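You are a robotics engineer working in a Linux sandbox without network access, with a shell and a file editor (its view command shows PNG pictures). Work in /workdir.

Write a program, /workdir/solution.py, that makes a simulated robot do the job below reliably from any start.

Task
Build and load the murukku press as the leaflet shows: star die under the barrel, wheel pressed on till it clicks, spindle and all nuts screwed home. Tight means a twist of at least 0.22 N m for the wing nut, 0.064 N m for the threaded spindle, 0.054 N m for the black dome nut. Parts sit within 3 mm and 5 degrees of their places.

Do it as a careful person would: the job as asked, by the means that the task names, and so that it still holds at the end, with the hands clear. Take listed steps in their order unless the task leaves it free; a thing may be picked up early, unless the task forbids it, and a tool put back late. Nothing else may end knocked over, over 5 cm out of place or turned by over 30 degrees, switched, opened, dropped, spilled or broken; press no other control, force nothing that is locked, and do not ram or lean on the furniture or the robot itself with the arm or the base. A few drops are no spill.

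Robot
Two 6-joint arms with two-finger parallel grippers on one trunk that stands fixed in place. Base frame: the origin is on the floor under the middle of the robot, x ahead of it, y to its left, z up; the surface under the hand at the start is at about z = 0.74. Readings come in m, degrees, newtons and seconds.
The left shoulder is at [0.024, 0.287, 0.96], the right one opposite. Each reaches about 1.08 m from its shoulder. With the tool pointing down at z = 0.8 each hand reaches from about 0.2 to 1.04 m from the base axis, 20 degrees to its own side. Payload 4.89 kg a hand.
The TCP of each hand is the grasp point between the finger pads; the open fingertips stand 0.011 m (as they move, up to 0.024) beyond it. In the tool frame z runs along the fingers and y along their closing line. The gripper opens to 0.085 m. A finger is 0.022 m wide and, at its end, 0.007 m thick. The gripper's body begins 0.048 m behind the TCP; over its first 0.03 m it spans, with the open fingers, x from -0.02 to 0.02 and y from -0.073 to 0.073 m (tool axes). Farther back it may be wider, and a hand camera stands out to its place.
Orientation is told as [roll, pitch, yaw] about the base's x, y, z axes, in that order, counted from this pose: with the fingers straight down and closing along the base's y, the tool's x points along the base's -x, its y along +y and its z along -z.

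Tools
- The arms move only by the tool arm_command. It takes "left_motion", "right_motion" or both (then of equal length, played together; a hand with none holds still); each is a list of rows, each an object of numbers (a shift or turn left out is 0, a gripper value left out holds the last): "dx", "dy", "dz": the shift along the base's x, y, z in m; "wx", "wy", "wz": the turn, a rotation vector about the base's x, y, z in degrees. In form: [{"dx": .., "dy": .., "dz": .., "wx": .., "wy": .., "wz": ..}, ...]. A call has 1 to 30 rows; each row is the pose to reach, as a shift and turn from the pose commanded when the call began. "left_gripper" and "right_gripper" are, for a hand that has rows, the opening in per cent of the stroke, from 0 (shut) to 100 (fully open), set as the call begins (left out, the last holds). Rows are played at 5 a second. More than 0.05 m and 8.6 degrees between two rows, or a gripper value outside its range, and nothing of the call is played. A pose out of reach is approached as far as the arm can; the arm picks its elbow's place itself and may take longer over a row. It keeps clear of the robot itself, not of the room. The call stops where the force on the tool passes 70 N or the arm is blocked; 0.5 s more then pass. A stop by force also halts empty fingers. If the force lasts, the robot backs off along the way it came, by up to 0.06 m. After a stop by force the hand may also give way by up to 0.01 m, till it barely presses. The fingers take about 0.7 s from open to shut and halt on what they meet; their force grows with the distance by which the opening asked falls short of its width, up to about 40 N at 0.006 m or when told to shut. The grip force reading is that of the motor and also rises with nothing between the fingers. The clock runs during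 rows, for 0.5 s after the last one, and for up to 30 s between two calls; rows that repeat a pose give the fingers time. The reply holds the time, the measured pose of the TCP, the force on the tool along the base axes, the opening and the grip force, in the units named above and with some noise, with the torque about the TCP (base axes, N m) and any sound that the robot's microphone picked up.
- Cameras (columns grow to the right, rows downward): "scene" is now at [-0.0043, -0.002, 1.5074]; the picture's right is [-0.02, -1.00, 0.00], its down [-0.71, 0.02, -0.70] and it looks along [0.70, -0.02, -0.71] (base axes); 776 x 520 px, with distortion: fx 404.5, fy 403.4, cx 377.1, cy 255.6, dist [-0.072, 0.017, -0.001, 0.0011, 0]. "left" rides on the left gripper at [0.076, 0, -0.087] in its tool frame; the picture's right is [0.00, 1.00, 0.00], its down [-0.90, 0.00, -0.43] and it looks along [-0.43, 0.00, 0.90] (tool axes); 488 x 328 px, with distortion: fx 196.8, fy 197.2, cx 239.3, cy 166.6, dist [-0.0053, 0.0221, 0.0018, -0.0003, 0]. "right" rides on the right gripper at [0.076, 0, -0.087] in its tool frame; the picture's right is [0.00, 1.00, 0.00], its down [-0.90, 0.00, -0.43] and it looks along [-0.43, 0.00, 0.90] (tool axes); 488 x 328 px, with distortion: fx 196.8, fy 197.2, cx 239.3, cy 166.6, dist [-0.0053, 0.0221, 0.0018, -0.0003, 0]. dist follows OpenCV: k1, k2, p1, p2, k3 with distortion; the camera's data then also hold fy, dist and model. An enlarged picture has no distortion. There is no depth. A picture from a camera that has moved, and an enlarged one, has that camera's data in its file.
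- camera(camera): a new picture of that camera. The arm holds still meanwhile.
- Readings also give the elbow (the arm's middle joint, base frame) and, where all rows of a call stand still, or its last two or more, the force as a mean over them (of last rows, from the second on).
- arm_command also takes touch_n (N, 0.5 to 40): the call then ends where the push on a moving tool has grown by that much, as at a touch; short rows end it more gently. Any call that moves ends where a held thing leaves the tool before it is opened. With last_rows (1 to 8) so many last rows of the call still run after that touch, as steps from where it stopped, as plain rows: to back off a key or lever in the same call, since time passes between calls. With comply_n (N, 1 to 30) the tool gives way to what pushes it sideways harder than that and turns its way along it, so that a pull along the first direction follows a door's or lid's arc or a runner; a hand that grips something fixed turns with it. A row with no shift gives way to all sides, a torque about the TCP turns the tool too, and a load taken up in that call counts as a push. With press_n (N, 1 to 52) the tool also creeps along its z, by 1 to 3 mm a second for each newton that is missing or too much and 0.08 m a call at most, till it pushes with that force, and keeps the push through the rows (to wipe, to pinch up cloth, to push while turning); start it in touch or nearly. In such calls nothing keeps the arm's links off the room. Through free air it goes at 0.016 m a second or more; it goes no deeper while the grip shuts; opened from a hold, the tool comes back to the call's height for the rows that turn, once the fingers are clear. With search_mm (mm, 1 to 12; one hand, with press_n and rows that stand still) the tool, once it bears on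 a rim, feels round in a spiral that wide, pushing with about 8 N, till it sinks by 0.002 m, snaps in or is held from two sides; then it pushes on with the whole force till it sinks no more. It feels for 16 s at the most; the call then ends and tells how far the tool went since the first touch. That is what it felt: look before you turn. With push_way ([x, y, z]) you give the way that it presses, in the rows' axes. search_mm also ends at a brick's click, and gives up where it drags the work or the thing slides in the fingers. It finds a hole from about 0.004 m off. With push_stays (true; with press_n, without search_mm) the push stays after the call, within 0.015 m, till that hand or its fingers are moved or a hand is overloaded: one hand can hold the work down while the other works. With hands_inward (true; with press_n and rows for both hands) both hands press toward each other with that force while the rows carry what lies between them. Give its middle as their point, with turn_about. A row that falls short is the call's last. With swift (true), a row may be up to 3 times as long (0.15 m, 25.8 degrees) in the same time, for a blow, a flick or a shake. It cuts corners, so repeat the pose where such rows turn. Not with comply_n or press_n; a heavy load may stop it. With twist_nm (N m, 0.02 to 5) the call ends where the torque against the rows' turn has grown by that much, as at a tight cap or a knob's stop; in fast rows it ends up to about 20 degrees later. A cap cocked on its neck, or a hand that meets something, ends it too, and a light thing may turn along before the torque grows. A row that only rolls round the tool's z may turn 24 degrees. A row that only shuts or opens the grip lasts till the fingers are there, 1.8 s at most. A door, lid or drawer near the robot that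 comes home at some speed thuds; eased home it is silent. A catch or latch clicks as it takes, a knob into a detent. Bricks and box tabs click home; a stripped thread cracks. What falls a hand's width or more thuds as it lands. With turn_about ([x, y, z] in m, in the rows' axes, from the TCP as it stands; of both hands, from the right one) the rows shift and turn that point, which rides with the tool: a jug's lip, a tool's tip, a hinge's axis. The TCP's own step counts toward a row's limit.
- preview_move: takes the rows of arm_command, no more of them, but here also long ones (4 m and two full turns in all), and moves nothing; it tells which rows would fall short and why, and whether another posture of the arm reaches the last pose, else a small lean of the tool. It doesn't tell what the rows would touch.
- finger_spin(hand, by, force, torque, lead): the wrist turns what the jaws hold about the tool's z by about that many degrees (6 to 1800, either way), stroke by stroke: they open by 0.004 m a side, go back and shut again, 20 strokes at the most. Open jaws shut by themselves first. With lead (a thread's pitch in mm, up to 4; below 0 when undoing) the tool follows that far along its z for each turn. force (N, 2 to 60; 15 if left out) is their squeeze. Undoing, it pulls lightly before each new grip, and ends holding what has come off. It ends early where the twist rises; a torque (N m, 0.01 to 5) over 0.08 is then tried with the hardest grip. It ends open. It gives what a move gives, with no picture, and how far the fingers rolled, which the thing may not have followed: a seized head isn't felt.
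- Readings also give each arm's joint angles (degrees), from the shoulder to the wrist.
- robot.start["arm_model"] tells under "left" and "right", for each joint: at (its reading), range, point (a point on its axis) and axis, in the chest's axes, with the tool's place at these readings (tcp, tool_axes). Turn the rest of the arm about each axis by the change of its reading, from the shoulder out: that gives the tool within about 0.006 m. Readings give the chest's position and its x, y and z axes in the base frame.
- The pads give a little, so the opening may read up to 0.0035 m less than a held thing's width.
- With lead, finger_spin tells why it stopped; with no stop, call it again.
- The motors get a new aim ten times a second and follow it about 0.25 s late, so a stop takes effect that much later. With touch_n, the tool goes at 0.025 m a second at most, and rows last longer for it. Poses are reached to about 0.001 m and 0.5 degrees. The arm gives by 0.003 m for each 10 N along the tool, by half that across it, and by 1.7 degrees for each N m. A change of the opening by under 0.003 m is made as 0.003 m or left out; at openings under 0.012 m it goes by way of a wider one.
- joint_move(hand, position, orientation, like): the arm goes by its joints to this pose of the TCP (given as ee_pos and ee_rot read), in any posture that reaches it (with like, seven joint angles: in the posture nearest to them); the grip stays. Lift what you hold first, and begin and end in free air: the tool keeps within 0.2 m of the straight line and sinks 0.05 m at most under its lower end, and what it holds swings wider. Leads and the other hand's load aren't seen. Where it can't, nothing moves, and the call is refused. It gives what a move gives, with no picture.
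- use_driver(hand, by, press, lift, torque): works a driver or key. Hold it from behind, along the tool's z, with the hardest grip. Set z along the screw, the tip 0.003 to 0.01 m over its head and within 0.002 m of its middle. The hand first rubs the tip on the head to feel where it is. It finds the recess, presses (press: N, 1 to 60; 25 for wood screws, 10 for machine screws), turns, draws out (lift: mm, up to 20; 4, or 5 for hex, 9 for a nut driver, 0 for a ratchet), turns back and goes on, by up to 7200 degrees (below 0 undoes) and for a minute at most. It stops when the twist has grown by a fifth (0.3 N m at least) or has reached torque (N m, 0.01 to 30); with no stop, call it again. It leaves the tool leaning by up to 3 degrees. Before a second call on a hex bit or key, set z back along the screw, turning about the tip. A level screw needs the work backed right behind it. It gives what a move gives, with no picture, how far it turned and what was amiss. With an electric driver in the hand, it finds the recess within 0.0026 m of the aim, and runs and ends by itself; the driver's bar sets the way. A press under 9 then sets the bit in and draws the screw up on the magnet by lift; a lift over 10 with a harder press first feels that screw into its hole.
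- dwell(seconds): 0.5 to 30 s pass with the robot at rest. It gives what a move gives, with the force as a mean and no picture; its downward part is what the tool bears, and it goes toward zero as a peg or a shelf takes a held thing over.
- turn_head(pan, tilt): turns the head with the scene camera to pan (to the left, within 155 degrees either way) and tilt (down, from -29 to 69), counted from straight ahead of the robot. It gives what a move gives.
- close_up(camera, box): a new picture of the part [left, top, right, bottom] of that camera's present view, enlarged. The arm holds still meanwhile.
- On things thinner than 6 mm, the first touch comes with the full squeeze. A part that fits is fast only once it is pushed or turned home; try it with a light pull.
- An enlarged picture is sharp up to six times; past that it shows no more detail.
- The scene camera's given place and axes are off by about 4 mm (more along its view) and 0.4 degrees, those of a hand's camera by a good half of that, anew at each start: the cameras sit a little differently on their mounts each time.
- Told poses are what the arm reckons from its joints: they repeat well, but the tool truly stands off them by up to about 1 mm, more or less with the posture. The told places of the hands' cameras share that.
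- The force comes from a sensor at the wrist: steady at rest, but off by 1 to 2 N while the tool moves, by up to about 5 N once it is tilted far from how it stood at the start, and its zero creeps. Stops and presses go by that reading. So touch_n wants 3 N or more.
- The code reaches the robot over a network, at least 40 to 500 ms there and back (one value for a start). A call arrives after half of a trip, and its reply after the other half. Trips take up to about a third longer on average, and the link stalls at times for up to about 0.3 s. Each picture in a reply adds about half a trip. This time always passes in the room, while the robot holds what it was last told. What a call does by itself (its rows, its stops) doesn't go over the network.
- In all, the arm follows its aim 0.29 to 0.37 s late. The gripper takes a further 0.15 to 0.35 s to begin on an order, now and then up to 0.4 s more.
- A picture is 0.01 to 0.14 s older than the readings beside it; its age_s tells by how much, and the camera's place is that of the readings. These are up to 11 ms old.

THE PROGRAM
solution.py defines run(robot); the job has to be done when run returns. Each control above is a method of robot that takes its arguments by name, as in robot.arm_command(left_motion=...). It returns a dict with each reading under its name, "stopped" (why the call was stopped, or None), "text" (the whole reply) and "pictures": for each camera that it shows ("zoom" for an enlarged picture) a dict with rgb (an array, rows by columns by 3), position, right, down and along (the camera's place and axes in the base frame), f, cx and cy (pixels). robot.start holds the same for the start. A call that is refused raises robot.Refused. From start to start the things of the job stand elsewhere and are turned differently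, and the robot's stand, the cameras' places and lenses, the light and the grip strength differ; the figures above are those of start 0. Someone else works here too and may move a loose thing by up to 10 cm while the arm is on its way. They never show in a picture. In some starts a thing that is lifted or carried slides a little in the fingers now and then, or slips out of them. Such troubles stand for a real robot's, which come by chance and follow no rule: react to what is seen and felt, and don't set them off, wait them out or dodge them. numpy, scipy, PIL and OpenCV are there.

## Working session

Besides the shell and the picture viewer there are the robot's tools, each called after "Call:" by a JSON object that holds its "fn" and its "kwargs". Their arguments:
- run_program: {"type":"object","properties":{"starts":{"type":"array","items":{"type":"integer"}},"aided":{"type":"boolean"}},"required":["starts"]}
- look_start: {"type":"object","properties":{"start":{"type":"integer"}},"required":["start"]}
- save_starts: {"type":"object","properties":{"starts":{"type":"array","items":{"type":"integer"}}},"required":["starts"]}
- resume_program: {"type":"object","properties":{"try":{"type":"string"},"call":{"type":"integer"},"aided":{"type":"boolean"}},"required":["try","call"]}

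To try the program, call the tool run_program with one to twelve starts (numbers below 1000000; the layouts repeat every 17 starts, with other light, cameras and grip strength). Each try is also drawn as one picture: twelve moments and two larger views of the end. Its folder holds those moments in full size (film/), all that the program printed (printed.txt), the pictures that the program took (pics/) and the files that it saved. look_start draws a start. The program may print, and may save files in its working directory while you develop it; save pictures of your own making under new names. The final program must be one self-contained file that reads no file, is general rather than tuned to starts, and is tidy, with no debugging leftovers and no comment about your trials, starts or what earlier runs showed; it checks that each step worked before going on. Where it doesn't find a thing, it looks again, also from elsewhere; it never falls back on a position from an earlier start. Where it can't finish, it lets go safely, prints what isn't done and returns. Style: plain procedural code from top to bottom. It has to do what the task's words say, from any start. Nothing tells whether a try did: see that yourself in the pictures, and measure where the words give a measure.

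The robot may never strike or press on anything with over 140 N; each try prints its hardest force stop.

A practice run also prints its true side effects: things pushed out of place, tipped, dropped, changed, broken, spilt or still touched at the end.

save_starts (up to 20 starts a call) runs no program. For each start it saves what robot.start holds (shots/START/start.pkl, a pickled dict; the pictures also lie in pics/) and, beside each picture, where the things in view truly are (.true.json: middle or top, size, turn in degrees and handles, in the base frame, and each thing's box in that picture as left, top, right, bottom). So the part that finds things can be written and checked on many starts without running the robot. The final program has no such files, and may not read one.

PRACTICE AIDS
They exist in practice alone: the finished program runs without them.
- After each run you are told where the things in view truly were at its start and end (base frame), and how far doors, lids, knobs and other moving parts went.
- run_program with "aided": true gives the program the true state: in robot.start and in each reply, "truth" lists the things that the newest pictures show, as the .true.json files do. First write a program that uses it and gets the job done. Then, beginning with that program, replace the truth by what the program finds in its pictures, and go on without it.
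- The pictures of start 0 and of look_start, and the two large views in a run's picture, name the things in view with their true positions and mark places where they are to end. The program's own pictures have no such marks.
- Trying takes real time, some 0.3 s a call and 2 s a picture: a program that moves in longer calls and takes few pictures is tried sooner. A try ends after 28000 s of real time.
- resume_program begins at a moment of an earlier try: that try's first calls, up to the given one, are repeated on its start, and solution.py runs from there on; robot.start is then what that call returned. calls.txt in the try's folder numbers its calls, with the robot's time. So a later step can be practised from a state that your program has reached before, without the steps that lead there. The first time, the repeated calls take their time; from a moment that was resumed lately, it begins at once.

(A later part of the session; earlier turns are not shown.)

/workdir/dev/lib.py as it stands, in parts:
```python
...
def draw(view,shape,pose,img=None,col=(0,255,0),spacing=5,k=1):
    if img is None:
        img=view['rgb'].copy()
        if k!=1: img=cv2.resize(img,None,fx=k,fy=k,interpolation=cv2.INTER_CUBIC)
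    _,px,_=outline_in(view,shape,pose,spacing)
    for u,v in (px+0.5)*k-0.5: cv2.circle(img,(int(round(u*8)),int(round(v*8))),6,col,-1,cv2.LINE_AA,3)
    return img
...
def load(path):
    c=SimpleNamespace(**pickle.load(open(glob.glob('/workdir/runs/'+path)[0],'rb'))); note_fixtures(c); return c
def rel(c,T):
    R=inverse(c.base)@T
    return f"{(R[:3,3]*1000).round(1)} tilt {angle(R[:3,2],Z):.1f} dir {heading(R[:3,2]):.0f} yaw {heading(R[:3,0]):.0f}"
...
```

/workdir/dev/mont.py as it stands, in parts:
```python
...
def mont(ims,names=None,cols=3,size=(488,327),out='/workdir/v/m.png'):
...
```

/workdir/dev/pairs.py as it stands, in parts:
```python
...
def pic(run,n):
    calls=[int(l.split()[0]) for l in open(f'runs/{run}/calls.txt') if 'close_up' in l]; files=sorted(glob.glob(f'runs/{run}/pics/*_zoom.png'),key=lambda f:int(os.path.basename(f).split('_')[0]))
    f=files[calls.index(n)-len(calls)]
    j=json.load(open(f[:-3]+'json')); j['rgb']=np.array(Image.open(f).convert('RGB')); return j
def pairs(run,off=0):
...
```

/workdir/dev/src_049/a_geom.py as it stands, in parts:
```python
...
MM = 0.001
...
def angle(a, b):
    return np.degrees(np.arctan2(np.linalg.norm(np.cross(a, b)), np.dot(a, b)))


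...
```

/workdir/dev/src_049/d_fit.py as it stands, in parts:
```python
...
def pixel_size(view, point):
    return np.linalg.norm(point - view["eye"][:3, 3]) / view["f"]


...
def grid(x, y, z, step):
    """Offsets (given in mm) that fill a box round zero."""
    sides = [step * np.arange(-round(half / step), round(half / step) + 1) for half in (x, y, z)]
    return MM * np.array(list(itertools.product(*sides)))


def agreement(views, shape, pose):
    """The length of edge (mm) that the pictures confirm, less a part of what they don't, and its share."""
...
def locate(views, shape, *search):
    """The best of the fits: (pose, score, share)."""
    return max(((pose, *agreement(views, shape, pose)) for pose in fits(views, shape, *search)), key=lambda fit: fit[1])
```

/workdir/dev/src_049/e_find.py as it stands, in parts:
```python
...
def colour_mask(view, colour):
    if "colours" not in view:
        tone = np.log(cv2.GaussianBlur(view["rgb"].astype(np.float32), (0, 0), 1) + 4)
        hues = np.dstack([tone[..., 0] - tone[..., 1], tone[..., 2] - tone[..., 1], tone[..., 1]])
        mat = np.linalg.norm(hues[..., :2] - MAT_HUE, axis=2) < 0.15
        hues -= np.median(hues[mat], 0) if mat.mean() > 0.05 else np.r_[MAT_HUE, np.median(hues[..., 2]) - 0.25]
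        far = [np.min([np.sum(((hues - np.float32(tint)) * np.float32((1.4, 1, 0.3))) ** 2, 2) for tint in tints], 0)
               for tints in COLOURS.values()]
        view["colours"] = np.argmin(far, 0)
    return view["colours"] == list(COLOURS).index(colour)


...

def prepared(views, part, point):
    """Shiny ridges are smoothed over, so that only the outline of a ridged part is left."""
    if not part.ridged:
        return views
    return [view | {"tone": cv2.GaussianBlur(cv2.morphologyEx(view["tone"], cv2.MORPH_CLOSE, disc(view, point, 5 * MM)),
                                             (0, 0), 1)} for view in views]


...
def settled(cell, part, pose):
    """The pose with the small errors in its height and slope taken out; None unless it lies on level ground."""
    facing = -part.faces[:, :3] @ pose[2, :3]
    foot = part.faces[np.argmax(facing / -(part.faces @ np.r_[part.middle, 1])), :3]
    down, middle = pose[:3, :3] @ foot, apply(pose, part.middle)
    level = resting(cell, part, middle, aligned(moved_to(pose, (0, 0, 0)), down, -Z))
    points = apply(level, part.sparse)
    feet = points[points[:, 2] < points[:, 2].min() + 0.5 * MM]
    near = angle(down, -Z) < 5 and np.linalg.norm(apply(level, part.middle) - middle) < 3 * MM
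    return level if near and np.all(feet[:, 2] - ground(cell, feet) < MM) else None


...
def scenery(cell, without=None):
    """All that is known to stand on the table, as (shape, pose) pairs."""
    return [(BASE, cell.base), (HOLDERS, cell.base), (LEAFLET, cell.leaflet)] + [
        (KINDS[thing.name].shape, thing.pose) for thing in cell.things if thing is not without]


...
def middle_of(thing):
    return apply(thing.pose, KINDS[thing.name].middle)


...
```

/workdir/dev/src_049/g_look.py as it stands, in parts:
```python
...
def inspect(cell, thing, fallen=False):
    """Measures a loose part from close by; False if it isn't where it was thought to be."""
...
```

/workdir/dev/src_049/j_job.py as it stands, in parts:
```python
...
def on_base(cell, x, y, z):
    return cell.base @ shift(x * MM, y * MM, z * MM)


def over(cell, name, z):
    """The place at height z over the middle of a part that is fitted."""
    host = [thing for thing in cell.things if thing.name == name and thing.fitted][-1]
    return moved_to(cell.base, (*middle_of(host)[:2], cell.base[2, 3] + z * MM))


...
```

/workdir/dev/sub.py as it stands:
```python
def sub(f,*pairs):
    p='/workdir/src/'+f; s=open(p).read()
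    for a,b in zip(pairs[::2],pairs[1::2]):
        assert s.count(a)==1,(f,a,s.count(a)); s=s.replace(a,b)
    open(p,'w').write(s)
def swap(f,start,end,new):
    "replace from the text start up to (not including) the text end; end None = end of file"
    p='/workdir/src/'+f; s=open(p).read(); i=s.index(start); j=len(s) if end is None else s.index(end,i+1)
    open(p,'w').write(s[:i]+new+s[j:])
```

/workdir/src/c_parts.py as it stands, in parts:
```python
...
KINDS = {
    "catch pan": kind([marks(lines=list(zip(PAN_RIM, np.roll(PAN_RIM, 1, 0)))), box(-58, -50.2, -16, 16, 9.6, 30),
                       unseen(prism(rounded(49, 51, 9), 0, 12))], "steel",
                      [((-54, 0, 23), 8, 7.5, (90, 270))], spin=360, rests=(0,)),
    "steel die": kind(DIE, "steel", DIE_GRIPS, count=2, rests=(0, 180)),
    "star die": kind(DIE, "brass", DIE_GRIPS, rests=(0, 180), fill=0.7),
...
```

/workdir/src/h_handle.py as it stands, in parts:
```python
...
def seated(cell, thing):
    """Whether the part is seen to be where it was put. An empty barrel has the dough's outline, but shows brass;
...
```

Call:
{"fn": "run_program", "kwargs": {"starts": [55,48,64], "aided": true}}

```text
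start 55: the program ran to its end; ended at 544 s after 330 calls; force stops 0; side effects: none; picture: runs/054_start55/film.png
truly, at the start (base frame, m): catch pan middle [0.719, 0.427, 0.767], turned -82.0 degrees; brass star die middle [0.922, 0.29, 0.758], turned 3.0 degrees; spare steel die middle [0.729, 0.138, 0.758], turned 18.0 degrees; spare steel die middle [0.655, -0.194, 0.758], turned -131.0 degrees; brass barrel middle [0.864, 0.419, 0.783], turned 50.0 degrees; dough log middle [0.726, 0.047, 0.77], turned -68.0 degrees; piston middle [0.984, 0.005, 0.764], turned -25.0 degrees; green bridge bar middle [0.815, 0.295, 0.773], turned -90.0 degrees; pillar sleeve middle [0.915, -0.21, 0.794], turned -90.0 degrees; thick washer middle [0.835, -0.21, 0.763], turned -90.0 degrees; pillar sleeve middle [0.915, -0.265, 0.794], turned -90.0 degrees; thick washer middle [0.835, -0.265, 0.763], turned -90.0 degrees; wing nut middle [0.665, 0.052, 0.76], turned -152.0 degrees; wing nut middle [0.677, -0.047, 0.76], turned 133.0 degrees; threaded spindle middle [0.743, -0.192, 0.765], turned 138.0 degrees; red hand wheel middle [0.757, -0.332, 0.761], turned 147.0 degrees
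truly, at the end (base frame, m): catch pan middle [0.719, 0.427, 0.767], turned -82.0 degrees; brass star die middle [0.922, 0.29, 0.758], turned 3.0 degrees; spare steel die middle [0.729, 0.138, 0.758], turned 18.0 degrees; spare steel die middle [0.655, -0.194, 0.758], turned -131.0 degrees; brass barrel middle [0.864, 0.419, 0.783], turned 50.0 degrees; dough log middle [0.731, 0.297, 0.77], turned 74.0 degrees; piston middle [0.984, 0.005, 0.764], turned -25.0 degrees; green bridge bar middle [0.815, 0.295, 0.773], turned -90.0 degrees; pillar sleeve middle [0.915, -0.21, 0.794], turned -90.0 degrees; thick washer middle [0.835, -0.21, 0.763], turned -90.0 degrees; pillar sleeve middle [0.915, -0.265, 0.794], turned -90.0 degrees; thick washer middle [0.835, -0.265, 0.763], turned -90.0 degrees; wing nut middle [0.665, 0.052, 0.76], turned -152.0 degrees; wing nut middle [0.677, -0.047, 0.76], turned 133.0 degrees; threaded spindle middle [0.742, -0.193, 0.765], turned -136.0 degrees; red hand wheel middle [0.757, -0.332, 0.761], turned 147.0 degrees
0 w 37.6 F 0.63 slid False; 1 w 37.6 F 0.88 slid False; 2 w 35.6 F 1.37 slid False; 3 w 35.6 F 1.32 slid False; 4 the fingers don't hold the dough; 5 w 37.2 F 0.08 slid True; 6 the fingers don't hold the dough;

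start 48: the program ran to its end; ended at 757 s after 318 calls; force stops 0; side effects: none; picture: runs/054_start48/film.png
truly, at the start (base frame, m): catch pan middle [0.576, -0.031, 0.767], turned -140.0 degrees; brass star die middle [0.527, 0.301, 0.758], turned -65.0 degrees; spare steel die middle [0.586, -0.233, 0.758], turned -147.0 degrees; spare steel die middle [0.56, -0.459, 0.758], turned -32.0 degrees; brass barrel middle [0.788, 0.193, 0.783], turned -60.0 degrees; dough log middle [0.645, 0.139, 0.77], turned -19.0 degrees; piston middle [0.606, 0.302, 0.77], turned 150.0 degrees; green bridge bar middle [0.715, 0.195, 0.773], turned -90.0 degrees; pillar sleeve middle [0.815, -0.31, 0.794], turned -90.0 degrees; thick washer middle [0.735, -0.31, 0.763], turned -90.0 degrees; pillar sleeve middle [0.815, -0.365, 0.794], turned -90.0 degrees; thick washer middle [0.735, -0.365, 0.763], turned -90.0 degrees; wing nut middle [0.534, -0.142, 0.76], turned -120.0 degrees; wing nut middle [0.658, -0.154, 0.76], turned 116.0 degrees; threaded spindle middle [0.773, -0.405, 0.763], turned -109.0 degrees; red hand wheel middle [0.535, -0.34, 0.761], turned -164.0 degrees
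truly, at the end (base frame, m): catch pan middle [0.576, -0.031, 0.767], turned -140.0 degrees; brass star die middle [0.527, 0.301, 0.758], turned -65.0 degrees; spare steel die middle [0.586, -0.233, 0.758], turned -147.0 degrees; spare steel die middle [0.56, -0.459, 0.758], turned -32.0 degrees; brass barrel middle [0.788, 0.193, 0.783], turned -60.0 degrees; dough log middle [0.642, 0.143, 0.77], turned -19.0 degrees; piston middle [0.606, 0.302, 0.77], turned 150.0 degrees; green bridge bar middle [0.715, 0.195, 0.773], turned -90.0 degrees; pillar sleeve middle [0.815, -0.31, 0.794], turned -90.0 degrees; thick washer middle [0.735, -0.31, 0.763], turned -90.0 degrees; pillar sleeve middle [0.815, -0.365, 0.794], turned -90.0 degrees; thick washer middle [0.735, -0.365, 0.763], turned -90.0 degrees; wing nut middle [0.534, -0.142, 0.76], turned -120.0 degrees; wing nut middle [0.658, -0.154, 0.76], turned 116.0 degrees; threaded spindle middle [0.773, -0.405, 0.763], turned -109.0 degrees; red hand wheel middle [0.535, -0.34, 0.761], turned -164.0 degrees
0 w 37.2 F 0.08 slid True; 1 the dough isn't where it was; 2 w 37.2 F 0.05 slid True; 3 the dough isn't where it was; 4 the fingers don't hold the dough; 5 the arm was stopped on its way (stopped in row 1 (right hand): the hel; 6 the fingers don't hold the dough;

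start 64: the program ran to its end; ended at 369 s after 227 calls; force stops 0; side effects: none; picture: runs/054_start64/film.png
truly, at the start (base frame, m): catch pan middle [0.657, 0.427, 0.767], turned -96.0 degrees; brass star die middle [0.59, 0.202, 0.758], turned 30.0 degrees; spare steel die middle [0.572, 0.018, 0.757], turned 47.0 degrees; spare steel die middle [0.653, -0.309, 0.758], turned -173.0 degrees; brass barrel middle [0.866, 0.331, 0.783], turned -178.0 degrees; dough log middle [0.708, 0.306, 0.77], turned -151.0 degrees; piston middle [0.665, 0.092, 0.77], turned 140.0 degrees; green bridge bar middle [0.765, 0.345, 0.773], turned -90.0 degrees; pillar sleeve middle [0.865, -0.16, 0.794], turned -90.0 degrees; thick washer middle [0.785, -0.16, 0.763], turned -90.0 degrees; pillar sleeve middle [0.865, -0.215, 0.794], turned -90.0 degrees; thick washer middle [0.785, -0.215, 0.763], turned -90.0 degrees; wing nut middle [0.568, -0.378, 0.748], turned 115.0 degrees; wing nut middle [0.641, -0.207, 0.76], turned 175.0 degrees; threaded spindle middle [0.904, -0.302, 0.763], turned -117.0 degrees; red hand wheel middle [0.765, -0.387, 0.759], turned -125.0 degrees
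truly, at the end (base frame, m): catch pan middle [0.657, 0.427, 0.767], turned -96.0 degrees; brass star die middle [0.59, 0.202, 0.758], turned 30.0 degrees; spare steel die middle [0.571, 0.018, 0.757], turned 47.0 degrees; spare steel die middle [0.653, -0.309, 0.758], turned -173.0 degrees; brass barrel middle [0.866, 0.331, 0.783], turned -178.0 degrees; dough log middle [0.604, -0.1, 0.77], turned 103.0 degrees; piston middle [0.665, 0.092, 0.77], turned 140.0 degrees; green bridge bar middle [0.765, 0.345, 0.773], turned -90.0 degrees; pillar sleeve middle [0.865, -0.16, 0.794], turned -90.0 degrees; thick washer middle [0.785, -0.16, 0.763], turned -90.0 degrees; pillar sleeve middle [0.865, -0.215, 0.794], turned -90.0 degrees; thick washer middle [0.785, -0.215, 0.763], turned -90.0 degrees; wing nut middle [0.568, -0.378, 0.748], turned 115.0 degrees; wing nut middle [0.641, -0.207, 0.76], turned 175.0 degrees; threaded spindle middle [0.94, -0.327, 0.755], turned 143.0 degrees; red hand wheel middle [0.765, -0.387, 0.759], turned -126.0 degrees
0 w 37.7 F 0.82 slid False; 1 w 37.7 F 0.87 slid False; 2 w 35.7 F 1.32 slid False; 3 w 38.1 F 0.83 slid False; 4 w 37.1 F 0.73 slid False; 5 w 37.7 F 0.32 slid False; 6 the fingers don't hold the dough;
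```

```bash
cd /workdir && cat > /tmp/d.py <<'E'
import re,sys,numpy as np
for run in sys.argv[1:]:
    t={int(l.split()[0]):float(l.split()[1]) for l in open(f'runs/{run}/calls.txt') if l[0].isdigit()}
    L=open(f'runs/{run}/log.txt').read().split('\n'); print(run)
    for i,l in enumerate(L):
        m=re.search(r"\[(\d+)\|.*> arm ([lr]) 1 \{'gripper': (4[0-4]\.\d+)\} \[(.*?)\] \[(.*?)\].* w ([\d.]+) ([\d.]+)(.*)",l)
        if m and 40.5<float(m[3])<44.5:
            n=int(m[1]); prev=[x for x in L[:i] if '> arm' in x][-1]; pw=re.search(r' w ([\d.]+)',prev)[1]
            if float(pw)<40: continue
            F=[float(re.search(r' w [\d.]+ ([\d.]+)',x)[1]) for x in L[i+1:i+13] if '> dwe '+m[2] in x]
            tr=[x[:70] for x in L[i+1:i+45] if 'TROUBLE' in x or 'left the' in x][:1]
            print(' ',n,m[2],pw,'->',m[6],m[7],f'dur {t[n]-t[n-1]:.1f}','rot',m[5],f'F {np.mean(F):.2f}' if F else '',m[8][:40])
E
python3 /tmp/d.py 054_start55 054_start48 054_start64; W=190 dev/lg 054_start48 | awk -F'[][|]' '$2>=41 && $2<100' | grep -v -E 'fit_tumbled' | sed -E 's/ T \[[^]]*\]//' | head -32 | cut -c1-160
```

```text
054_start55
  49 r 52.4 -> 37.6 0.6 dur 1.3 rot -0.1  0.  29.9 F 0.90  
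  86 l 52.4 -> 37.6 1.5 dur 1.2 rot   0.   15.  -29.6   
  116 l 52.4 -> 36.0 2.1 dur 1.3 rot  -0.3  24.8 -39.7   
  140 l 52.4 -> 36.0 2.2 dur 1.3 rot   0.3   0.2 -34.9   
  166 l 52.4 -> 37.6 1.1 dur 1.3 rot   0.1  14.9 -29.9   
  228 l 52.4 -> 37.6 0.8 dur 1.4 rot -0.1  0.  59.9   
  266 l 52.4 -> 37.6 0.1 dur 2.0 rot   0.2 -15.1 -19.9   stopped in row 1 (left hand): the held 
054_start48
  48 l 52.4 -> 37.6 0.8 dur 1.8 rot   0.    0.1 -15.    
  94 l 52.4 -> 37.6 0.5 dur 1.9 rot   0.1  25.1 -60.    
  139 l 52.4 -> 37.6 0.5 dur 1.7 rot -0.1 15.1 60.1   
  208 r 52.4 -> 37.6 0.2 dur 1.7 rot  0.1  0.  90.  F 0.78  
  254 l 52.4 -> 37.6 0.5 dur 1.7 rot  0.  14.8 14.7   
054_start64
  48 l 52.4 -> 37.7 1.1 dur 1.3 rot 0.3 0.1 0.1   
  73 r 52.0 -> 37.7 1.2 dur 1.3 rot   0.1 -15.   -0.2 F 0.87  
  99 l 52.4 -> 35.7 1.2 dur 1.5 rot  -0.1 -24.8 -40.    
  124 l 52.7 -> 38.1 1.3 dur 1.2 rot   0.   0. -35.   
  148 l 52.7 -> 37.1 1.0 dur 1.4 rot  -0.1 -14.8 -30.    
  178 l 52.0 -> 37.7 0.6 dur 1.2 rot   0.    0.1 -40.2   
  214 l 52.4 -> 37.7 0.0 dur 2.0 rot  -0.1 -14.8 -35.    stopped in row 1 (left hand): the held 
[44|118s] locate inspect dough [-109.4 240.2 1.4] tilt 0.2 dir -148 yaw -0 share 0.92 moved 1.2mm 0.3deg 2.0s
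[44|118s] locate inspect dough [-109.5 240.2 1.4] tilt 0.2 dir -56 yaw -0 share 0.90 moved 0.5mm 0.0deg 0.1s
[46|124s] locate pick dough [-109.2 240. 1.1] tilt 0.1 dir -56 yaw -0 share 0.85 moved 0.4mm 0.1deg 0.1s
[47|124s] > arm l 12 {'touch_n': 5} [-109.6 239.8 42.5] [ 0. 0.1 -15. ] F [-0.1 0.2 0.1] w 52.4 0.0 
[48|128s] > arm l 1 {'gripper': 43.75} [-109.6 239.7 42.9] [ 0. 0.1 -15. ] F [-0.1 -0.2 0.4] w 37.6 0.8 
[49|130s] > dwe r 0 {'seconds': 0.5} [-335.9 -449.4 367.4] [-0.1 -0.1 0. ] F [-0.7 -0.6 0.1] w 85.2 0.0 
[50|130s] > dwe r 0 {'seconds': 0.5} [-335.9 -449.5 367.4] [-0.1 -0.1 0. ] F [-0.5 -0.1 -0.3] w 85.2 0.0 
[51|130s] > dwe r 0 {'seconds': 0.5} [-335.9 -449.5 367.4] [-0.1 -0.1 0. ] F [-0.8 -0.5 0. ] w 85.2 0.0 
[52|130s] > dwe r 0 {'seconds': 0.5} [-335.9 -449.5 367.4] [-0.1 -0.1 0. ] F [-0.6 -0.9 0.3] w 85.2 0.0 
[53|130s] > dwe r 0 {'seconds': 0.5} [-335.9 -449.4 367.4] [-0.1 -0.1 0. ] F [-0.5 -0.8 0.2] w 85.2 0.1 
[54|130s] > dwe r 0 {'seconds': 0.5} [-335.9 -449.4 367.4] [-0.1 -0.1 0. ] F [-0.3 -0.6 -0.1] w 85.2 0.1 
[55|130s] > dwe r 0 {'seconds': 0.5} [-335.9 -449.4 367.4] [-0.1 -0.1 0. ] F [-0.8 -0.3 0.2] w 85.2 0.0 
[56|130s] > dwe r 0 {'seconds': 0.5} [-335.9 -449.4 367.4] [-0.1 -0.1 0. ] F [-0.5 -0.5 0.3] w 85.2 0.1 
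[57|130s] > dwe r 0 {'seconds': 0.5} [-335.9 -449.4 367.4] [-0.1 -0.1 0. ] F [-0.7 -0.4 0. ] w 85.2 0.1 
[58|130s] > dwe r 0 {'seconds': 0.5} [-335.9 -449.4 367.4] [-0.1 -0.1 0. ] F [-1. -0.6 -0.4] w 85.2 0.1 
[59|130s] > dwe r 0 {'seconds': 0.5} [-335.9 -449.5 367.4] [-0.1 -0.1 0. ] F [-0.3 -0.7 -0.3] w 85.2 0.1 
[60|130s] > dwe r 0 {'seconds': 0.5} [-335.9 -449.5 367.4] [-0.1 -0.1 0. ] F [-0.9 -0.5 0. ] w 85.2 0.0 
[63|152s] > dwe r 0 {'seconds': 0.5} [-335.9 -449.4 367.4] [-0.1 -0.1 0. ] F [-0.8 -0.2 0.2] w 85.2 0.1 
[64|152s] > dwe r 0 {'seconds': 0.5} [-335.9 -449.4 367.4] [-0.1 -0.1 0. ] F [-0.6 -0.7 0.1] w 85.2 0.0 
[65|152s] > dwe r 0 {'seconds': 0.5} [-335.9 -449.4 367.4] [-0.1 -0.1 0. ] F [-0.9 -0.5 0. ] w 85.2 0.0 
[66|152s] > dwe r 0 {'seconds': 0.5} [-335.9 -449.4 367.4] [-0.1 -0.1 0. ] F [-1.1 -0.6 -0.3] w 85.2 0.0 
[67|152s] > dwe r 0 {'seconds': 0.5} [-335.9 -449.4 367.4] [-0.1 -0.1 0. ] F [-0.8 -0.5 0.2] w 85.2 0.1 
[68|152s] > dwe r 0 {'seconds': 0.5} [-335.9 -449.4 367.4] [-0.1 -0.1 0. ] F [-0.7 -0.5 -0.2] w 85.2 0.1 
[70|163s] > dwe r 0 {'seconds': 0.5} [-335.9 -449.5 367.4] [-0.1 -0.1 0. ] F [-0.6 -0.5 0.1] w 85.2 0.1 
[71|163s] > dwe r 0 {'seconds': 0.5} [-335.9 -449.5 367.4] [-0.1 -0.1 0. ] F [-0.7 -0.5 0.1] w 85.2 0.2 
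[72|163s] > dwe r 0 {'seconds': 0.5} [-335.9 -449.5 367.4] [-0.1 -0.1 0. ] F [-0.5 -0.5 0. ] w 85.2 0.1 
[73|163s] > dwe r 0 {'seconds': 0.5} [-335.9 -449.5 367.4] [-0.1 -0.1 0. ] F [-0.9 -0.6 -0.1] w 85.2 0.0 
[74|163s] > dwe r 0 {'seconds': 0.5} [-335.9 -449.5 367.4] [-0.1 -0.1 0. ] F [-0.8 -0.4 -0.1] w 85.2 0.0 
[75|163s] > dwe r 0 {'seconds': 0.5} [-335.9 -449.5 367.4] [-0.1 -0.1 0. ] F [-1. -0.5 0.3] w 85.2 0.0 
[76|163s] slid 1.3 0.27 0.19
[78|175s] > arm l 19 {'touch_n': 4} [-140.8 239.6 40. ] [ -0.3 0. -14.9] F [-0.3 0.1 -0.4] w 37.2 0.1 
[79|180s] > arm l 1 {'gripper': 53.325} [-140.8 239.6 40. ] [ -0.3 0. -14.9] F [-0.1 0. -0.4] w 45.2 0.0 
```

```bash
cd /workdir && cp dev/src_049/h_handle.py dev/src_049/c_parts.py src/ && cat src/d_fit.py && cat dev/lib.py
```

```text
# ---------------------------------------------------------------- fitting shapes to pictures

def make_view(picture, lens=np.eye(4), blocks=()):
    """A picture with its camera frame; blocks are (shape, pose) pairs that stand in the way."""
    eye = np.eye(4)
    axes = np.array([picture[k] for k in ("right", "down", "along")]).T
    eye[:3, :3], eye[:3, 3] = Rotation.from_matrix(axes).as_matrix(), picture["position"]
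    rgb = np.asarray(picture["rgb"])
    return {"rgb": rgb, "tone": np.log(cv2.GaussianBlur(rgb.astype(np.float32), (0, 0), 0.8) + 20),
            "eye": eye @ lens, "f": picture["f"], "centre": np.array([picture["cx"], picture["cy"]]),
            "blocks": list(blocks), "open": np.ones(rgb.shape[:2], np.float32)}


def project(view, points):
    local = apply(inverse(view["eye"]), points)
    return view["centre"] + view["f"] * local[..., :2] / np.maximum(local[..., 2:], 1e-3)


def rays(view, pixels):
    flat = (np.asarray(pixels, float) - view["centre"]) / view["f"]
    return unit(np.concatenate([flat, np.ones_like(flat[..., :1])], -1)) @ view["eye"][:3, :3].T


def at_height(view, pixels, z):
    way = rays(view, pixels)
    return view["eye"][:3, 3] + way * (z - view["eye"][2, 3]) / way[..., 2:]


def sample(image, pixels):
    pixels = pixels.astype(np.float32)
    return cv2.remap(image, pixels[..., 0], pixels[..., 1], cv2.INTER_LINEAR, borderMode=cv2.BORDER_REPLICATE)


def pixel_size(view, point):
    return np.linalg.norm(point - view["eye"][:3, 3]) / view["f"]


def outline_in(view, shape, pose, spacing):
    """The shape's visible edge points (in its own frame), their pixels and the pixels' normals."""
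    eye = view["eye"][:3, 3]
    points, ways = edge_points(shape, apply(inverse(pose), eye), spacing * pixel_size(view, pose[:3, 3]))
    world = apply(pose, points)
    pixels = project(view, world)
    along = unit(project(view, apply(pose, points + 1e-4 * ways)) - pixels)
    keep = np.all((pixels > 3) & (pixels < np.array(view["rgb"].shape[1::-1]) - 4), 1)
    if "smooth" in shape[0] and keep.any():
        rim = ConvexHull(pixels, qhull_options="QJ").equations
        keep &= np.max(pixels @ rim[:, :2].T + rim[:, 2], 1) > -0.5
    keep &= in_sight(view["blocks"], world, eye)
    return points[keep], pixels[keep], along[keep, ::-1] * (1, -1)


def unexplained(view):
    """The view with the edges of its blocks shut out."""
    mask = np.ones_like(view["open"])
    for shape, pose in view["blocks"]:
        for pixel in outline_in(view, shape, pose, 2)[1]:
            cv2.circle(mask, np.round(pixel).astype(int).tolist(), int(0.7 * MM / pixel_size(view, pose[:3, 3]) + 3), 0, -1)
    return view | {"open": mask}


def nearest_edges(view, pixels, normals, reach):
    """For each pixel, the distance along its normal to the likeliest edge, and how clear that is."""
    steps = np.arange(-np.ceil(reach) - 2, np.ceil(reach) + 2.1, 0.5)
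    line = pixels[:, None] + steps[:, None] * normals[:, None]
    side = normals[:, None, ::-1] * (1, -1)
    tone = sum(sample(view["tone"], line + k * side) for k in (-2, 0, 2)) / 3
    slope = np.linalg.norm(tone[:, 2:] - tone[:, :-2], axis=2)
    before, here, after = slope[:, :-2], slope[:, 1:-1], slope[:, 2:]
    where = steps[2:-2] + 0.25 * (before - after) / np.minimum(before - 2 * here + after, -1e-6)
    clear = here ** 2 / (here ** 2 + 0.06 ** 2) * (here >= before) * (here > after) * sample(view["open"], line[:, 2:-2])
    best = np.argmax(clear * np.exp(-np.minimum(0.5 * (where / (0.6 * reach)) ** 2, 30)), 1)
    rows = np.arange(len(pixels))
    return np.clip(where[rows, best], -2 * reach, 2 * reach), clear[rows, best]


def nudge(x):
    """A small shift (mm) and turn (degrees) as a frame."""
    return shift(*MM * x[:3]) @ turn(x[3:6])


def refine(scenes, spread, reaches=(8, 6, 4, 3, 2, 2), spacing=6):
    """Fits the parameters x, expected within spread of zero, so that the (view, shape, pose) triples
    of scenes(x) lie on the pictures' edges. Gives x and the share of the edges found in each view."""
    spread = np.asarray(spread, float)
    x = np.zeros(len(spread))
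    for reach in reaches:
        A, b, shares = np.diag(1 / spread ** 2), -x / spread ** 2, []
        varied = [scenes(x + 0.01 * e) for e in np.eye(len(x))]
        for i, (view, shape, pose) in enumerate(scenes(x)):
            points, pixels, normals = outline_in(view, shape, pose, spacing)
            if len(points) < 8:
                shares.append(0.0)
                continue
            miss, clear = nearest_edges(view, pixels, normals, reach)
            J = np.array([np.sum((project(v[i][0], apply(v[i][2], points)) - pixels) * normals, 1) / 0.01
                          for v in varied]).T
            weight = clear / (1 + (miss / (0.5 * reach)) ** 2) ** 2 * spacing / (6 * reach ** 2)
            A += J.T @ (J * weight[:, None])
            b += J.T @ (weight * miss)
            shares.append(float(np.mean(clear * np.exp(-0.5 * (miss / 1.5) ** 2))))
        x = x + np.linalg.solve(A, b)
    return x, np.array(shares)


def fit_pose(views, shape, guess, spread, frame=None, reaches=(8, 6, 4, 3, 2, 2)):
    """The shape's pose near the guess; spread is the doubt along and about the axes of the frame
    (given on the shape), else of the room. The shape may swell a little, so that its size in a
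    picture doesn't count for too much."""
    points = edge_points(shape, Z, 5 * MM)[0]
    middle, size = points.mean(0), np.ptp(points, axis=0).max()
    at = shift(*apply(guess, middle)) if frame is None else guess @ frame
    rest = inverse(at) @ guess

    def scenes(x):
        swell = shift(*middle) @ np.diag([1 + x[6] * MM / size] * 3 + [1]) @ shift(*-middle)
        return [(view, shape, at @ nudge(x) @ rest @ swell) for view in views]

    return at @ nudge(refine(scenes, [*spread, 0.25], reaches)[0]) @ rest


def edge_field(view, scale):
    """The picture's edges, shrunk by scale, as two channels: cosine and sine of twice their angle."""
    slopes = (cv2.Sobel(view["tone"], cv2.CV_32F, *order, scale=0.25) * view["open"][..., None] for order in ((1, 0), (0, 1)))
    gx, gy = (np.float32(scale) * cv2.resize(cv2.GaussianBlur(slope, (0, 0), 0.6 * np.sqrt(scale ** 2 - 0.99)), None,
                                 fx=1 / scale, fy=1 / scale, interpolation=cv2.INTER_AREA) for slope in slopes)
    xx, yy, xy = np.sum(gx * gx, 2), np.sum(gy * gy, 2), np.sum(gx * gy, 2)
    return cv2.GaussianBlur(np.dstack([xx - yy, 2 * xy]) / (xx + yy + 0.15 ** 2)[..., None], (0, 0), 0.7)


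def best_shifts(views, shape, guesses, offsets, grain):
    """For each guess, the offset at which its edges agree best with the pictures: (score, pose), best first."""
    scores = np.zeros((len(guesses), len(offsets)))
    for view in views:
        scale = max(grain / pixel_size(view, guesses[0][:3, 3]), 1.0)
        span = int(1.3 * np.linalg.norm(offsets, axis=1).max() / grain) + 1
        field = np.pad(edge_field(view, scale), ((span + 1,) * 2, (span + 1,) * 2, (0, 0)))
        windows = np.lib.stride_tricks.sliding_window_view(field, (2 * span + 1,) * 2, (0, 1))
        for score, guess in zip(scores, guesses):
            points, pixels, n = outline_in(view, shape, guess, 2.5 * scale)
            if len(points):
                middle = apply(guess, points.mean(0))
                moves = np.round((project(view, middle + offsets) - project(view, middle)) / scale).astype(int)
                across, down = span + np.clip(moves, -span, span).T
                u, v = ((pixels + 0.5) / scale + 1).astype(int).T
                wanted = np.c_[n[:, 0] ** 2 - n[:, 1] ** 2, 2 * n[:, 0] * n[:, 1]].astype(np.float32)
                score += np.einsum("ij,ijkl->kl", wanted, windows[v, u])[down, across] - 0.15 * len(n)
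    found = [(score.max(), shift(*offsets[score.argmax()]) @ guess) for score, guess in zip(scores, guesses)]
    return sorted(found, key=lambda pair: -pair[0])


def grid(x, y, z, step):
    """Offsets (given in mm) that fill a box round zero."""
    sides = [step * np.arange(-round(half / step), round(half / step) + 1) for half in (x, y, z)]
    return MM * np.array(list(itertools.product(*sides)))


def agreement(views, shape, pose):
    """The length of edge (mm) that the pictures confirm, less a part of what they don't, and its share."""
    found = total = 0.0
    for view in views:
        points, pixels, normals = outline_in(view, shape, pose, 4)
        if len(points):
            miss, clear = nearest_edges(view, pixels, normals, 2)
            length = 4 * pixel_size(view, pose[:3, 3]) / MM
            found += length * np.sum(clear * np.exp(-0.5 * (miss / 1.2) ** 2))
            total += length * len(points)
    return found - 0.4 * total, found / max(total, 1e-9)


def fits(views, shape, guesses, offsets, grain=MM, tries=5, spread=(3, 3, 3, 8, 8, 8), frame=None):
    """The most promising of the guesses, shifted by the offsets and refined."""
    coarse = min(max(2.5 * grain / pixel_size(views[0], guesses[0][:3, 3]), 3), 12)
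    starts = []
    for _, guess in best_shifts(views, shape, guesses, offsets, grain):
        if len(starts) < 2 or all(np.linalg.norm(turn_between(guess, other)) > 14 for other in starts):
            starts.append(guess)
        if len(starts) == tries:
            break
    return [fit_pose(views, shape, guess, spread, frame, np.geomspace(coarse, 2, 7)) for guess in starts]


def locate(views, shape, *search):
    """The best of the fits: (pose, score, share)."""
    return max(((pose, *agreement(views, shape, pose)) for pose in fits(views, shape, *search)), key=lambda fit: fit[1])


import sys,glob,pickle,json,time
sys.path.insert(0,'/workdir/dev')
from mont import mont
for _f in sorted(glob.glob('/workdir/src/*.py')): exec(compile(open(_f).read(),_f,'exec'))
np.set_printoptions(precision=4,suppress=True,linewidth=170)
def draw(view,shape,pose,img=None,col=(0,255,0),spacing=5,k=1):
    if img is None:
        img=view['rgb'].copy()
        if k!=1: img=cv2.resize(img,None,fx=k,fy=k,interpolation=cv2.INTER_CUBIC)
    _,px,_=outline_in(view,shape,pose,spacing)
    for u,v in (px+0.5)*k-0.5: cv2.circle(img,(int(round(u*8)),int(round(v*8))),6,col,-1,cv2.LINE_AA,3)
    return img
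def rect(view,T,x0,x1,y0,y1,res=0.1,grid=5):
    xs=np.arange(x0,x1,res); ys=np.arange(y1,y0,-res)
    P=np.stack(np.broadcast_arrays(xs[None,:],ys[:,None],0*xs[None,:]),-1)*MM
    im=sample(view['rgb'],project(view,apply(T,P))).copy()
    ov=im.copy()
    for x in range(int(np.ceil(x0/grid))*grid,int(x1),grid):
        u=int((x-x0)/res); cv2.line(ov,(u,0),(u,im.shape[0]),(0,255,255),1); cv2.putText(im,str(x),(u+1,im.shape[0]-3),0,0.35,(255,255,0),1); cv2.putText(ov,str(x),(u+1,im.shape[0]-3),0,0.35,(255,255,0),1)
    for y in range(int(np.ceil(y0/grid))*grid,int(y1),grid):
        v=int((y1-y)/res); cv2.line(ov,(0,v),(im.shape[1],v),(0,255,255),1); cv2.putText(im,str(y),(1,v-2),0,0.35,(255,255,0),1); cv2.putText(ov,str(y),(1,v-2),0,0.35,(255,255,0),1)
    return cv2.addWeighted(im,0.7,ov,0.3,0)
from scipy.spatial import cKDTree
def measure(fn,p0,items,free=None,reaches=(5,4,3,2,2,2),spread=[2,2,2,2,2,5],damp=1.0):
    "items: list of [views,pose]; joint fit of dims and poses"
    p=dict(p0); free=free or list(p)
    for reach in reaches:
        S=fn(**p); V=[fn(**dict(p,**{k:p[k]+0.02})) for k in free]; n=len(free)
        A=np.eye(n)*damp; b=np.zeros(n); keep=[]
        for it in items:
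            Ap=np.diag(np.r_[np.zeros(n),1/np.array(spread,float)**2]); bp=np.zeros(n+6)
            for v in it[0]:
                pts,px,nr=outline_in(v,S,it[1],4)
                if len(pts)<8: continue
                miss,clear=nearest_edges(v,px,nr,reach); J=[]
                for s in V:
                    q,qx,_=outline_in(v,s,it[1],4); dd,i=cKDTree(q).query(pts); j=np.sum((qx[i]-px)*nr,1)/0.02
                    j[dd>0.06*MM]=0; J.append(j)
                for e in np.eye(6): J.append(np.sum((project(v,apply(it[1]@nudge(0.01*e),pts))-px)*nr,1)/0.01)
                J=np.array(J).T; w=clear/(1+(miss/(0.5*reach))**2)**2/reach**2
                Ap+=J.T@(J*w[:,None]); bp+=J.T@(w*miss)
            D=np.linalg.inv(Ap[n:,n:]); A+=Ap[:n,:n]-Ap[:n,n:]@D@Ap[n:,:n]; b+=bp[:n]-Ap[:n,n:]@D@bp[n:]; keep.append((D,Ap,bp))
        x=np.linalg.solve(A,b)
        for k,dx in zip(free,x): p[k]+=dx
        for it,(D,Ap,bp) in zip(items,keep): it[1]=it[1]@nudge(D@(bp[n:]-Ap[n:,:n]@x))
    print({k:round(float(v),2) for k,v in p.items()}); return p
DATA={0:'006_start0',**{s:f'007_start{s}' for s in (1,2,3,4,5,7,8,10)}}
def data(s): return pickle.load(open(f'/workdir/runs/{DATA[s]}/data.pkl','rb'))
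def L(*a): print(*a)
def load(path):
    c=SimpleNamespace(**pickle.load(open(glob.glob('/workdir/runs/'+path)[0],'rb'))); note_fixtures(c); return c
def rel(c,T):
    R=inverse(c.base)@T
    return f"{(R[:3,3]*1000).round(1)} tilt {angle(R[:3,2],Z):.1f} dir {heading(R[:3,2]):.0f} yaw {heading(R[:3,0]):.0f}"
TN={'catch pan':'catch pan','brass star die':'star die','spare steel die':'steel die','brass barrel':'barrel','dough log':'dough','piston':'piston','green bridge bar':'bridge','pillar sleeve':'sleeve','thick washer':'washer','wing nut':'wing nut','threaded spindle':'spindle','red hand wheel':'wheel','black dome nut':'dome nut'}
def truths(run):
    out=[]
    for n,T in pickle.load(open(f'/workdir/runs/{run}/truth.pkl','rb')).items():
        for t in (T['things'] if isinstance(T,dict) else T):
            if t['name'] in TN and not any(np.linalg.norm(np.array(t['centre'])-o[1])<0.004 for o in out): out.append((TN[t['name']],np.array(t['centre']),t))
    return out
def rec(run): return pickle.load(open(f'/workdir/runs/{run}/rec.pkl','rb'))
def reviews(vs): return [make_view({'rgb':v['rgb'],'f':v['f'],'cx':v['centre'][0],'cy':v['centre'][1],'position':v['eye'][:3,3],'right':v['eye'][:3,0],'down':v['eye'][:3,1],'along':v['eye'][:3,2]},blocks=v['blocks']) for v in vs]
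NEW=(6,9,11,12,13,14,15,16)
def dset(s):
    d=pickle.load(open(f'/workdir/dev/set/{s}.pkl','rb')); c=SimpleNamespace(base=d['base'],leaflet=d['leaflet'],things=[],mistaken=[],failed=[],held=None); note_fixtures(c); return c,d
```

```bash
cd /workdir && cat > /tmp/e.py <<'E'
exec(open('/workdir/dev/sub.py').read())
swap('e_find.py','def prepared(views, part, point):','    return [view | {"tone": cv2.GaussianBlur(cv2.morph','''def shrunk(view, factor):
    small = {key: cv2.resize(view[key], None, fx=factor, fy=factor, interpolation=cv2.INTER_AREA) for key in ("rgb", "open")}
    return view | small | {"tone": tone_of(small["rgb"]), "f": view["f"] * factor, "centre": (view["centre"] + 0.5) * factor - 0.5}


def prepared(views, part, point):
    """A soft part may be a little out of shape, so it is seen coarsely. Shiny ridges are smoothed over,
    so that only the outline of a ridged part is left."""
    if part.give:
        return [shrunk(view, min(pixel_size(view, point) / (0.6 * MM), 1)) for view in views]
    if not part.ridged:
        return views
''')
sub('d_fit.py','''def make_view(''','''def tone_of(rgb):
    return np.log(cv2.GaussianBlur(rgb.astype(np.float32), (0, 0), 0.8) + 20)


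def make_view(''','''"tone": np.log(cv2.GaussianBlur(rgb.astype(np.float32), (0, 0), 0.8) + 20),
            "eye": eye @ lens, "f": picture["f"], "centre": np.array([picture["cx"], picture["cy"]]),
            "blocks": list(blocks), "open": np.ones(rgb.shape[:2], np.float32)}''','''"tone": tone_of(rgb), "eye": eye @ lens, "f": picture["f"],
            "centre": np.array([picture["cx"], picture["cy"]]), "blocks": list(blocks), "open": np.ones(rgb.shape[:2], np.float32)}''')
sub('e_find.py','''    if "colours" not in view:''','''    if np.shape(view.get("colours")) != view["open"].shape:''',
'near = angle(down, -Z) < 5 and','near = angle(down, -Z) < (12 if part.give else 5) and')
E
python3 /tmp/e.py; cat > dev/x4.py <<'E'
exec(open('/workdir/dev/pairs.py').read().split('def pairs')[0])
def hand_at(run,n):
    return [l for l in open(f'runs/{run}/moves.txt') if int(l.split()[0])<n and '_motion' in l][-1].split('"')[1][:-7]
def view(c,run,n,thing):
    h=hand_at(run,n); v=make_view(pic(run,n),c.lens[h],[]); return v|{'blocks':scenery(c,thing),'hand':h}
def ups(run): return [int(l.split()[0]) for l in open(f'runs/{run}/calls.txt') if 'close_up' in l]
run='049_start55'; c=load(run+'/state_0040*'); th=[t for t in c.things if t.name=='dough'][0]; part=KINDS['dough']; ims=[]
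c.things=[t for t in c.things if t.name in('dough','bridge')]
for ns,pk,xy in (((46,48),51,(-129,47)),((68,70),72,(-129,47)),((228,230),232,(-125,-105)),((250,252),254,(-125,-105)),((274,276),279,(-125,-105)),((286,288),290,(-125,-105)),((324,326),None,(-125,-105))):
    th.pose=on_base(c,*xy,0)
    vs=[view(c,run,n,th) for n in ns]
    views_of=lambda cell,thing,margin=0: prepared(vs,part,middle_of(thing))
    ok=inspect(c,th); pv=views_of(c,th); print(ns,ok,rel(c,th.pose),getattr(th,'level',None),'share %.2f'%agreement(pv,part.shape,th.pose)[1],end=' ')
    ims+=[draw(v,part.shape,th.pose) for v in vs]
    if pk:
        v=view(c,run,pk,th); pose,_,share=locate(prepared([v],part,middle_of(th)),part.shape,[th.pose],grid(4,4,0,0.5),0.5*MM,1,(1.5,1.5,0.1,0.1,0.1,1)); print('pick',rel(c,pose)[:22],'%.2f'%share); ims.append(draw(v,part.shape,pose))
mont(ims,cols=6,size=(310,208)); print()
for run in sorted(os.path.basename(r) for r in glob.glob('runs/049_*'))+['044_start47','044_start48']:
    st=glob.glob(f'runs/{run}/state_*_dough.pkl')
    if not st: continue
    c=load(st[0][5:]); th=[t for t in c.things if t.name=='dough'][0]; n=int(re.search(r'state_(\d+)',st[0])[1]); nb=int(re.search(r'state_(\d+)',glob.glob(f'runs/{run}/state_*_barrel.pkl')[0])[1])
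    for m in (n,nb):
        th.pose=over(c,'barrel',55); vs=[view(c,run,k,th) for k in [k for k in ups(run) if k<=m][-2:]]
        views_of=lambda cell,thing,margin=0: prepared(vs,part,middle_of(thing))
        print(run,'full ' if m==n else 'empty',end=' '); r=seated(c,th); print('   ->',r) if r!=(m==n) else None
E
OMP_NUM_THREADS=1 python3 dev/x4.py
```

```text
(46, 48) True [-129.2   47.5   -0. ] tilt 0.1 dir -117 yaw 0 True share 0.94 pick [-128.2   47.3   -0. ] 0.94
(68, 70) True [-128.1   46.4   -0.3] tilt 0.1 dir -117 yaw -0 True share 0.68 pick [-127.9   46.3   -0.3] 0.77
(228, 230) True [-127.5 -103.7   -0. ] tilt 0.1 dir -117 yaw -0 True share 0.68 pick [-127.4 -103.9   -0. ] 0.61
(250, 252) True [-127.7 -104.2    0.2] tilt 0.1 dir -117 yaw 0 True share 0.66 pick [-127.5 -104.1    0.2] 0.62
(274, 276) True [-127.2 -103.7   -0.1] tilt 0.1 dir -117 yaw -0 True share 0.66 pick [-128.1 -103.5   -0.1] 0.77
(286, 288) True [-125.3 -102.7   -0.7] tilt 0.1 dir -117 yaw -0 True share 0.52 pick [-125.7 -103.    -0.7] 0.50
(324, 326) True [-122.5 -103.    -0.9] tilt 0.1 dir -117 yaw -0 True share 0.50 
049_start53 full  seated? dough share 0.92 colour 0.02 brass 0.12 [ 0.6181 -0.2709 -1.3035] 0.6
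049_start53 empty seated? dough share 0.43 colour 0.01 brass 0.96 [-4.2443 -0.5926 -4.8241] 0.6
049_start54 full  seated? dough share 0.84 colour 0.02 brass 0.11 [ 0.5485  1.7643 -2.233 ] 1.1
049_start54 empty seated? dough share 0.40 colour 0.00 brass 0.94 [-3.8809 -0.37   -4.0612] 0.1
049_start56 full  seated? dough share 0.85 colour 0.00 brass 0.14 [ 0.4516 -0.4337 -2.0006] 0.4
049_start56 empty seated? dough share 0.44 colour 0.00 brass 0.96 [-4.272  -0.5192 -4.5786] 0.3
049_start57 full  seated? dough share 0.90 colour 0.00 brass 0.15 [-0.4286 -1.7808 -1.5856] 0.2
049_start57 empty seated? dough share 0.38 colour 0.00 brass 0.97 [4.085  4.0596 4.312 ] 0.1
049_start58 full  seated? dough share 0.90 colour 0.00 brass 0.15 [-0.1084 -1.825  -1.2715] 1.4
049_start58 empty seated? dough share 0.33 colour 0.00 brass 0.90 [4.268  4.0655 1.3882] 0.5
049_start60 full  seated? dough share 0.93 colour 0.02 brass 0.14 [ 1.0892  0.4078 -1.5713] 0.4
049_start60 empty seated? dough share 0.41 colour 0.01 brass 0.90 [-5.6793 -0.2328  4.0917] 1.3
049_start64 full  seated? dough share 0.93 colour 0.01 brass 0.13 [0.6314 2.314  0.2109] 1.6
049_start64 empty seated? dough share 0.42 colour 0.01 brass 0.92 [-5.3651  0.7265  3.8179] 0.6
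049_start65 full  seated? dough share 0.94 colour 0.00 brass 0.14 [ 0.229  -0.0631 -1.1682] 0.4
049_start65 empty seated? dough share 0.56 colour 0.01 brass 0.97 [-5.5054  0.5122  0.3791] 1.3
049_start67 full  seated? dough share 0.88 colour 0.00 brass 0.13 [ 0.4996  1.107  -1.5751] 0.8
049_start67 empty seated? dough share 0.08 colour 0.00 brass 0.97 [ 1.5409  3.933  -2.2427] 0.3
044_start47 full  seated? dough share 0.77 colour 0.02 brass 0.19 [-2.0631 -0.6118  1.6047] 2.2
044_start47 empty seated? dough share 0.49 colour 0.01 brass 0.97 [-3.9596 -0.3132 -4.4565] 0.2
044_start48 full  seated? dough share 0.75 colour 0.00 brass 0.19 [-1.7036  1.1394 -1.709 ] 0.8
044_start48 empty seated? dough share 0.58 colour 0.00 brass 0.97 [-4.2311 -0.9107 -3.8978] 0.2
```

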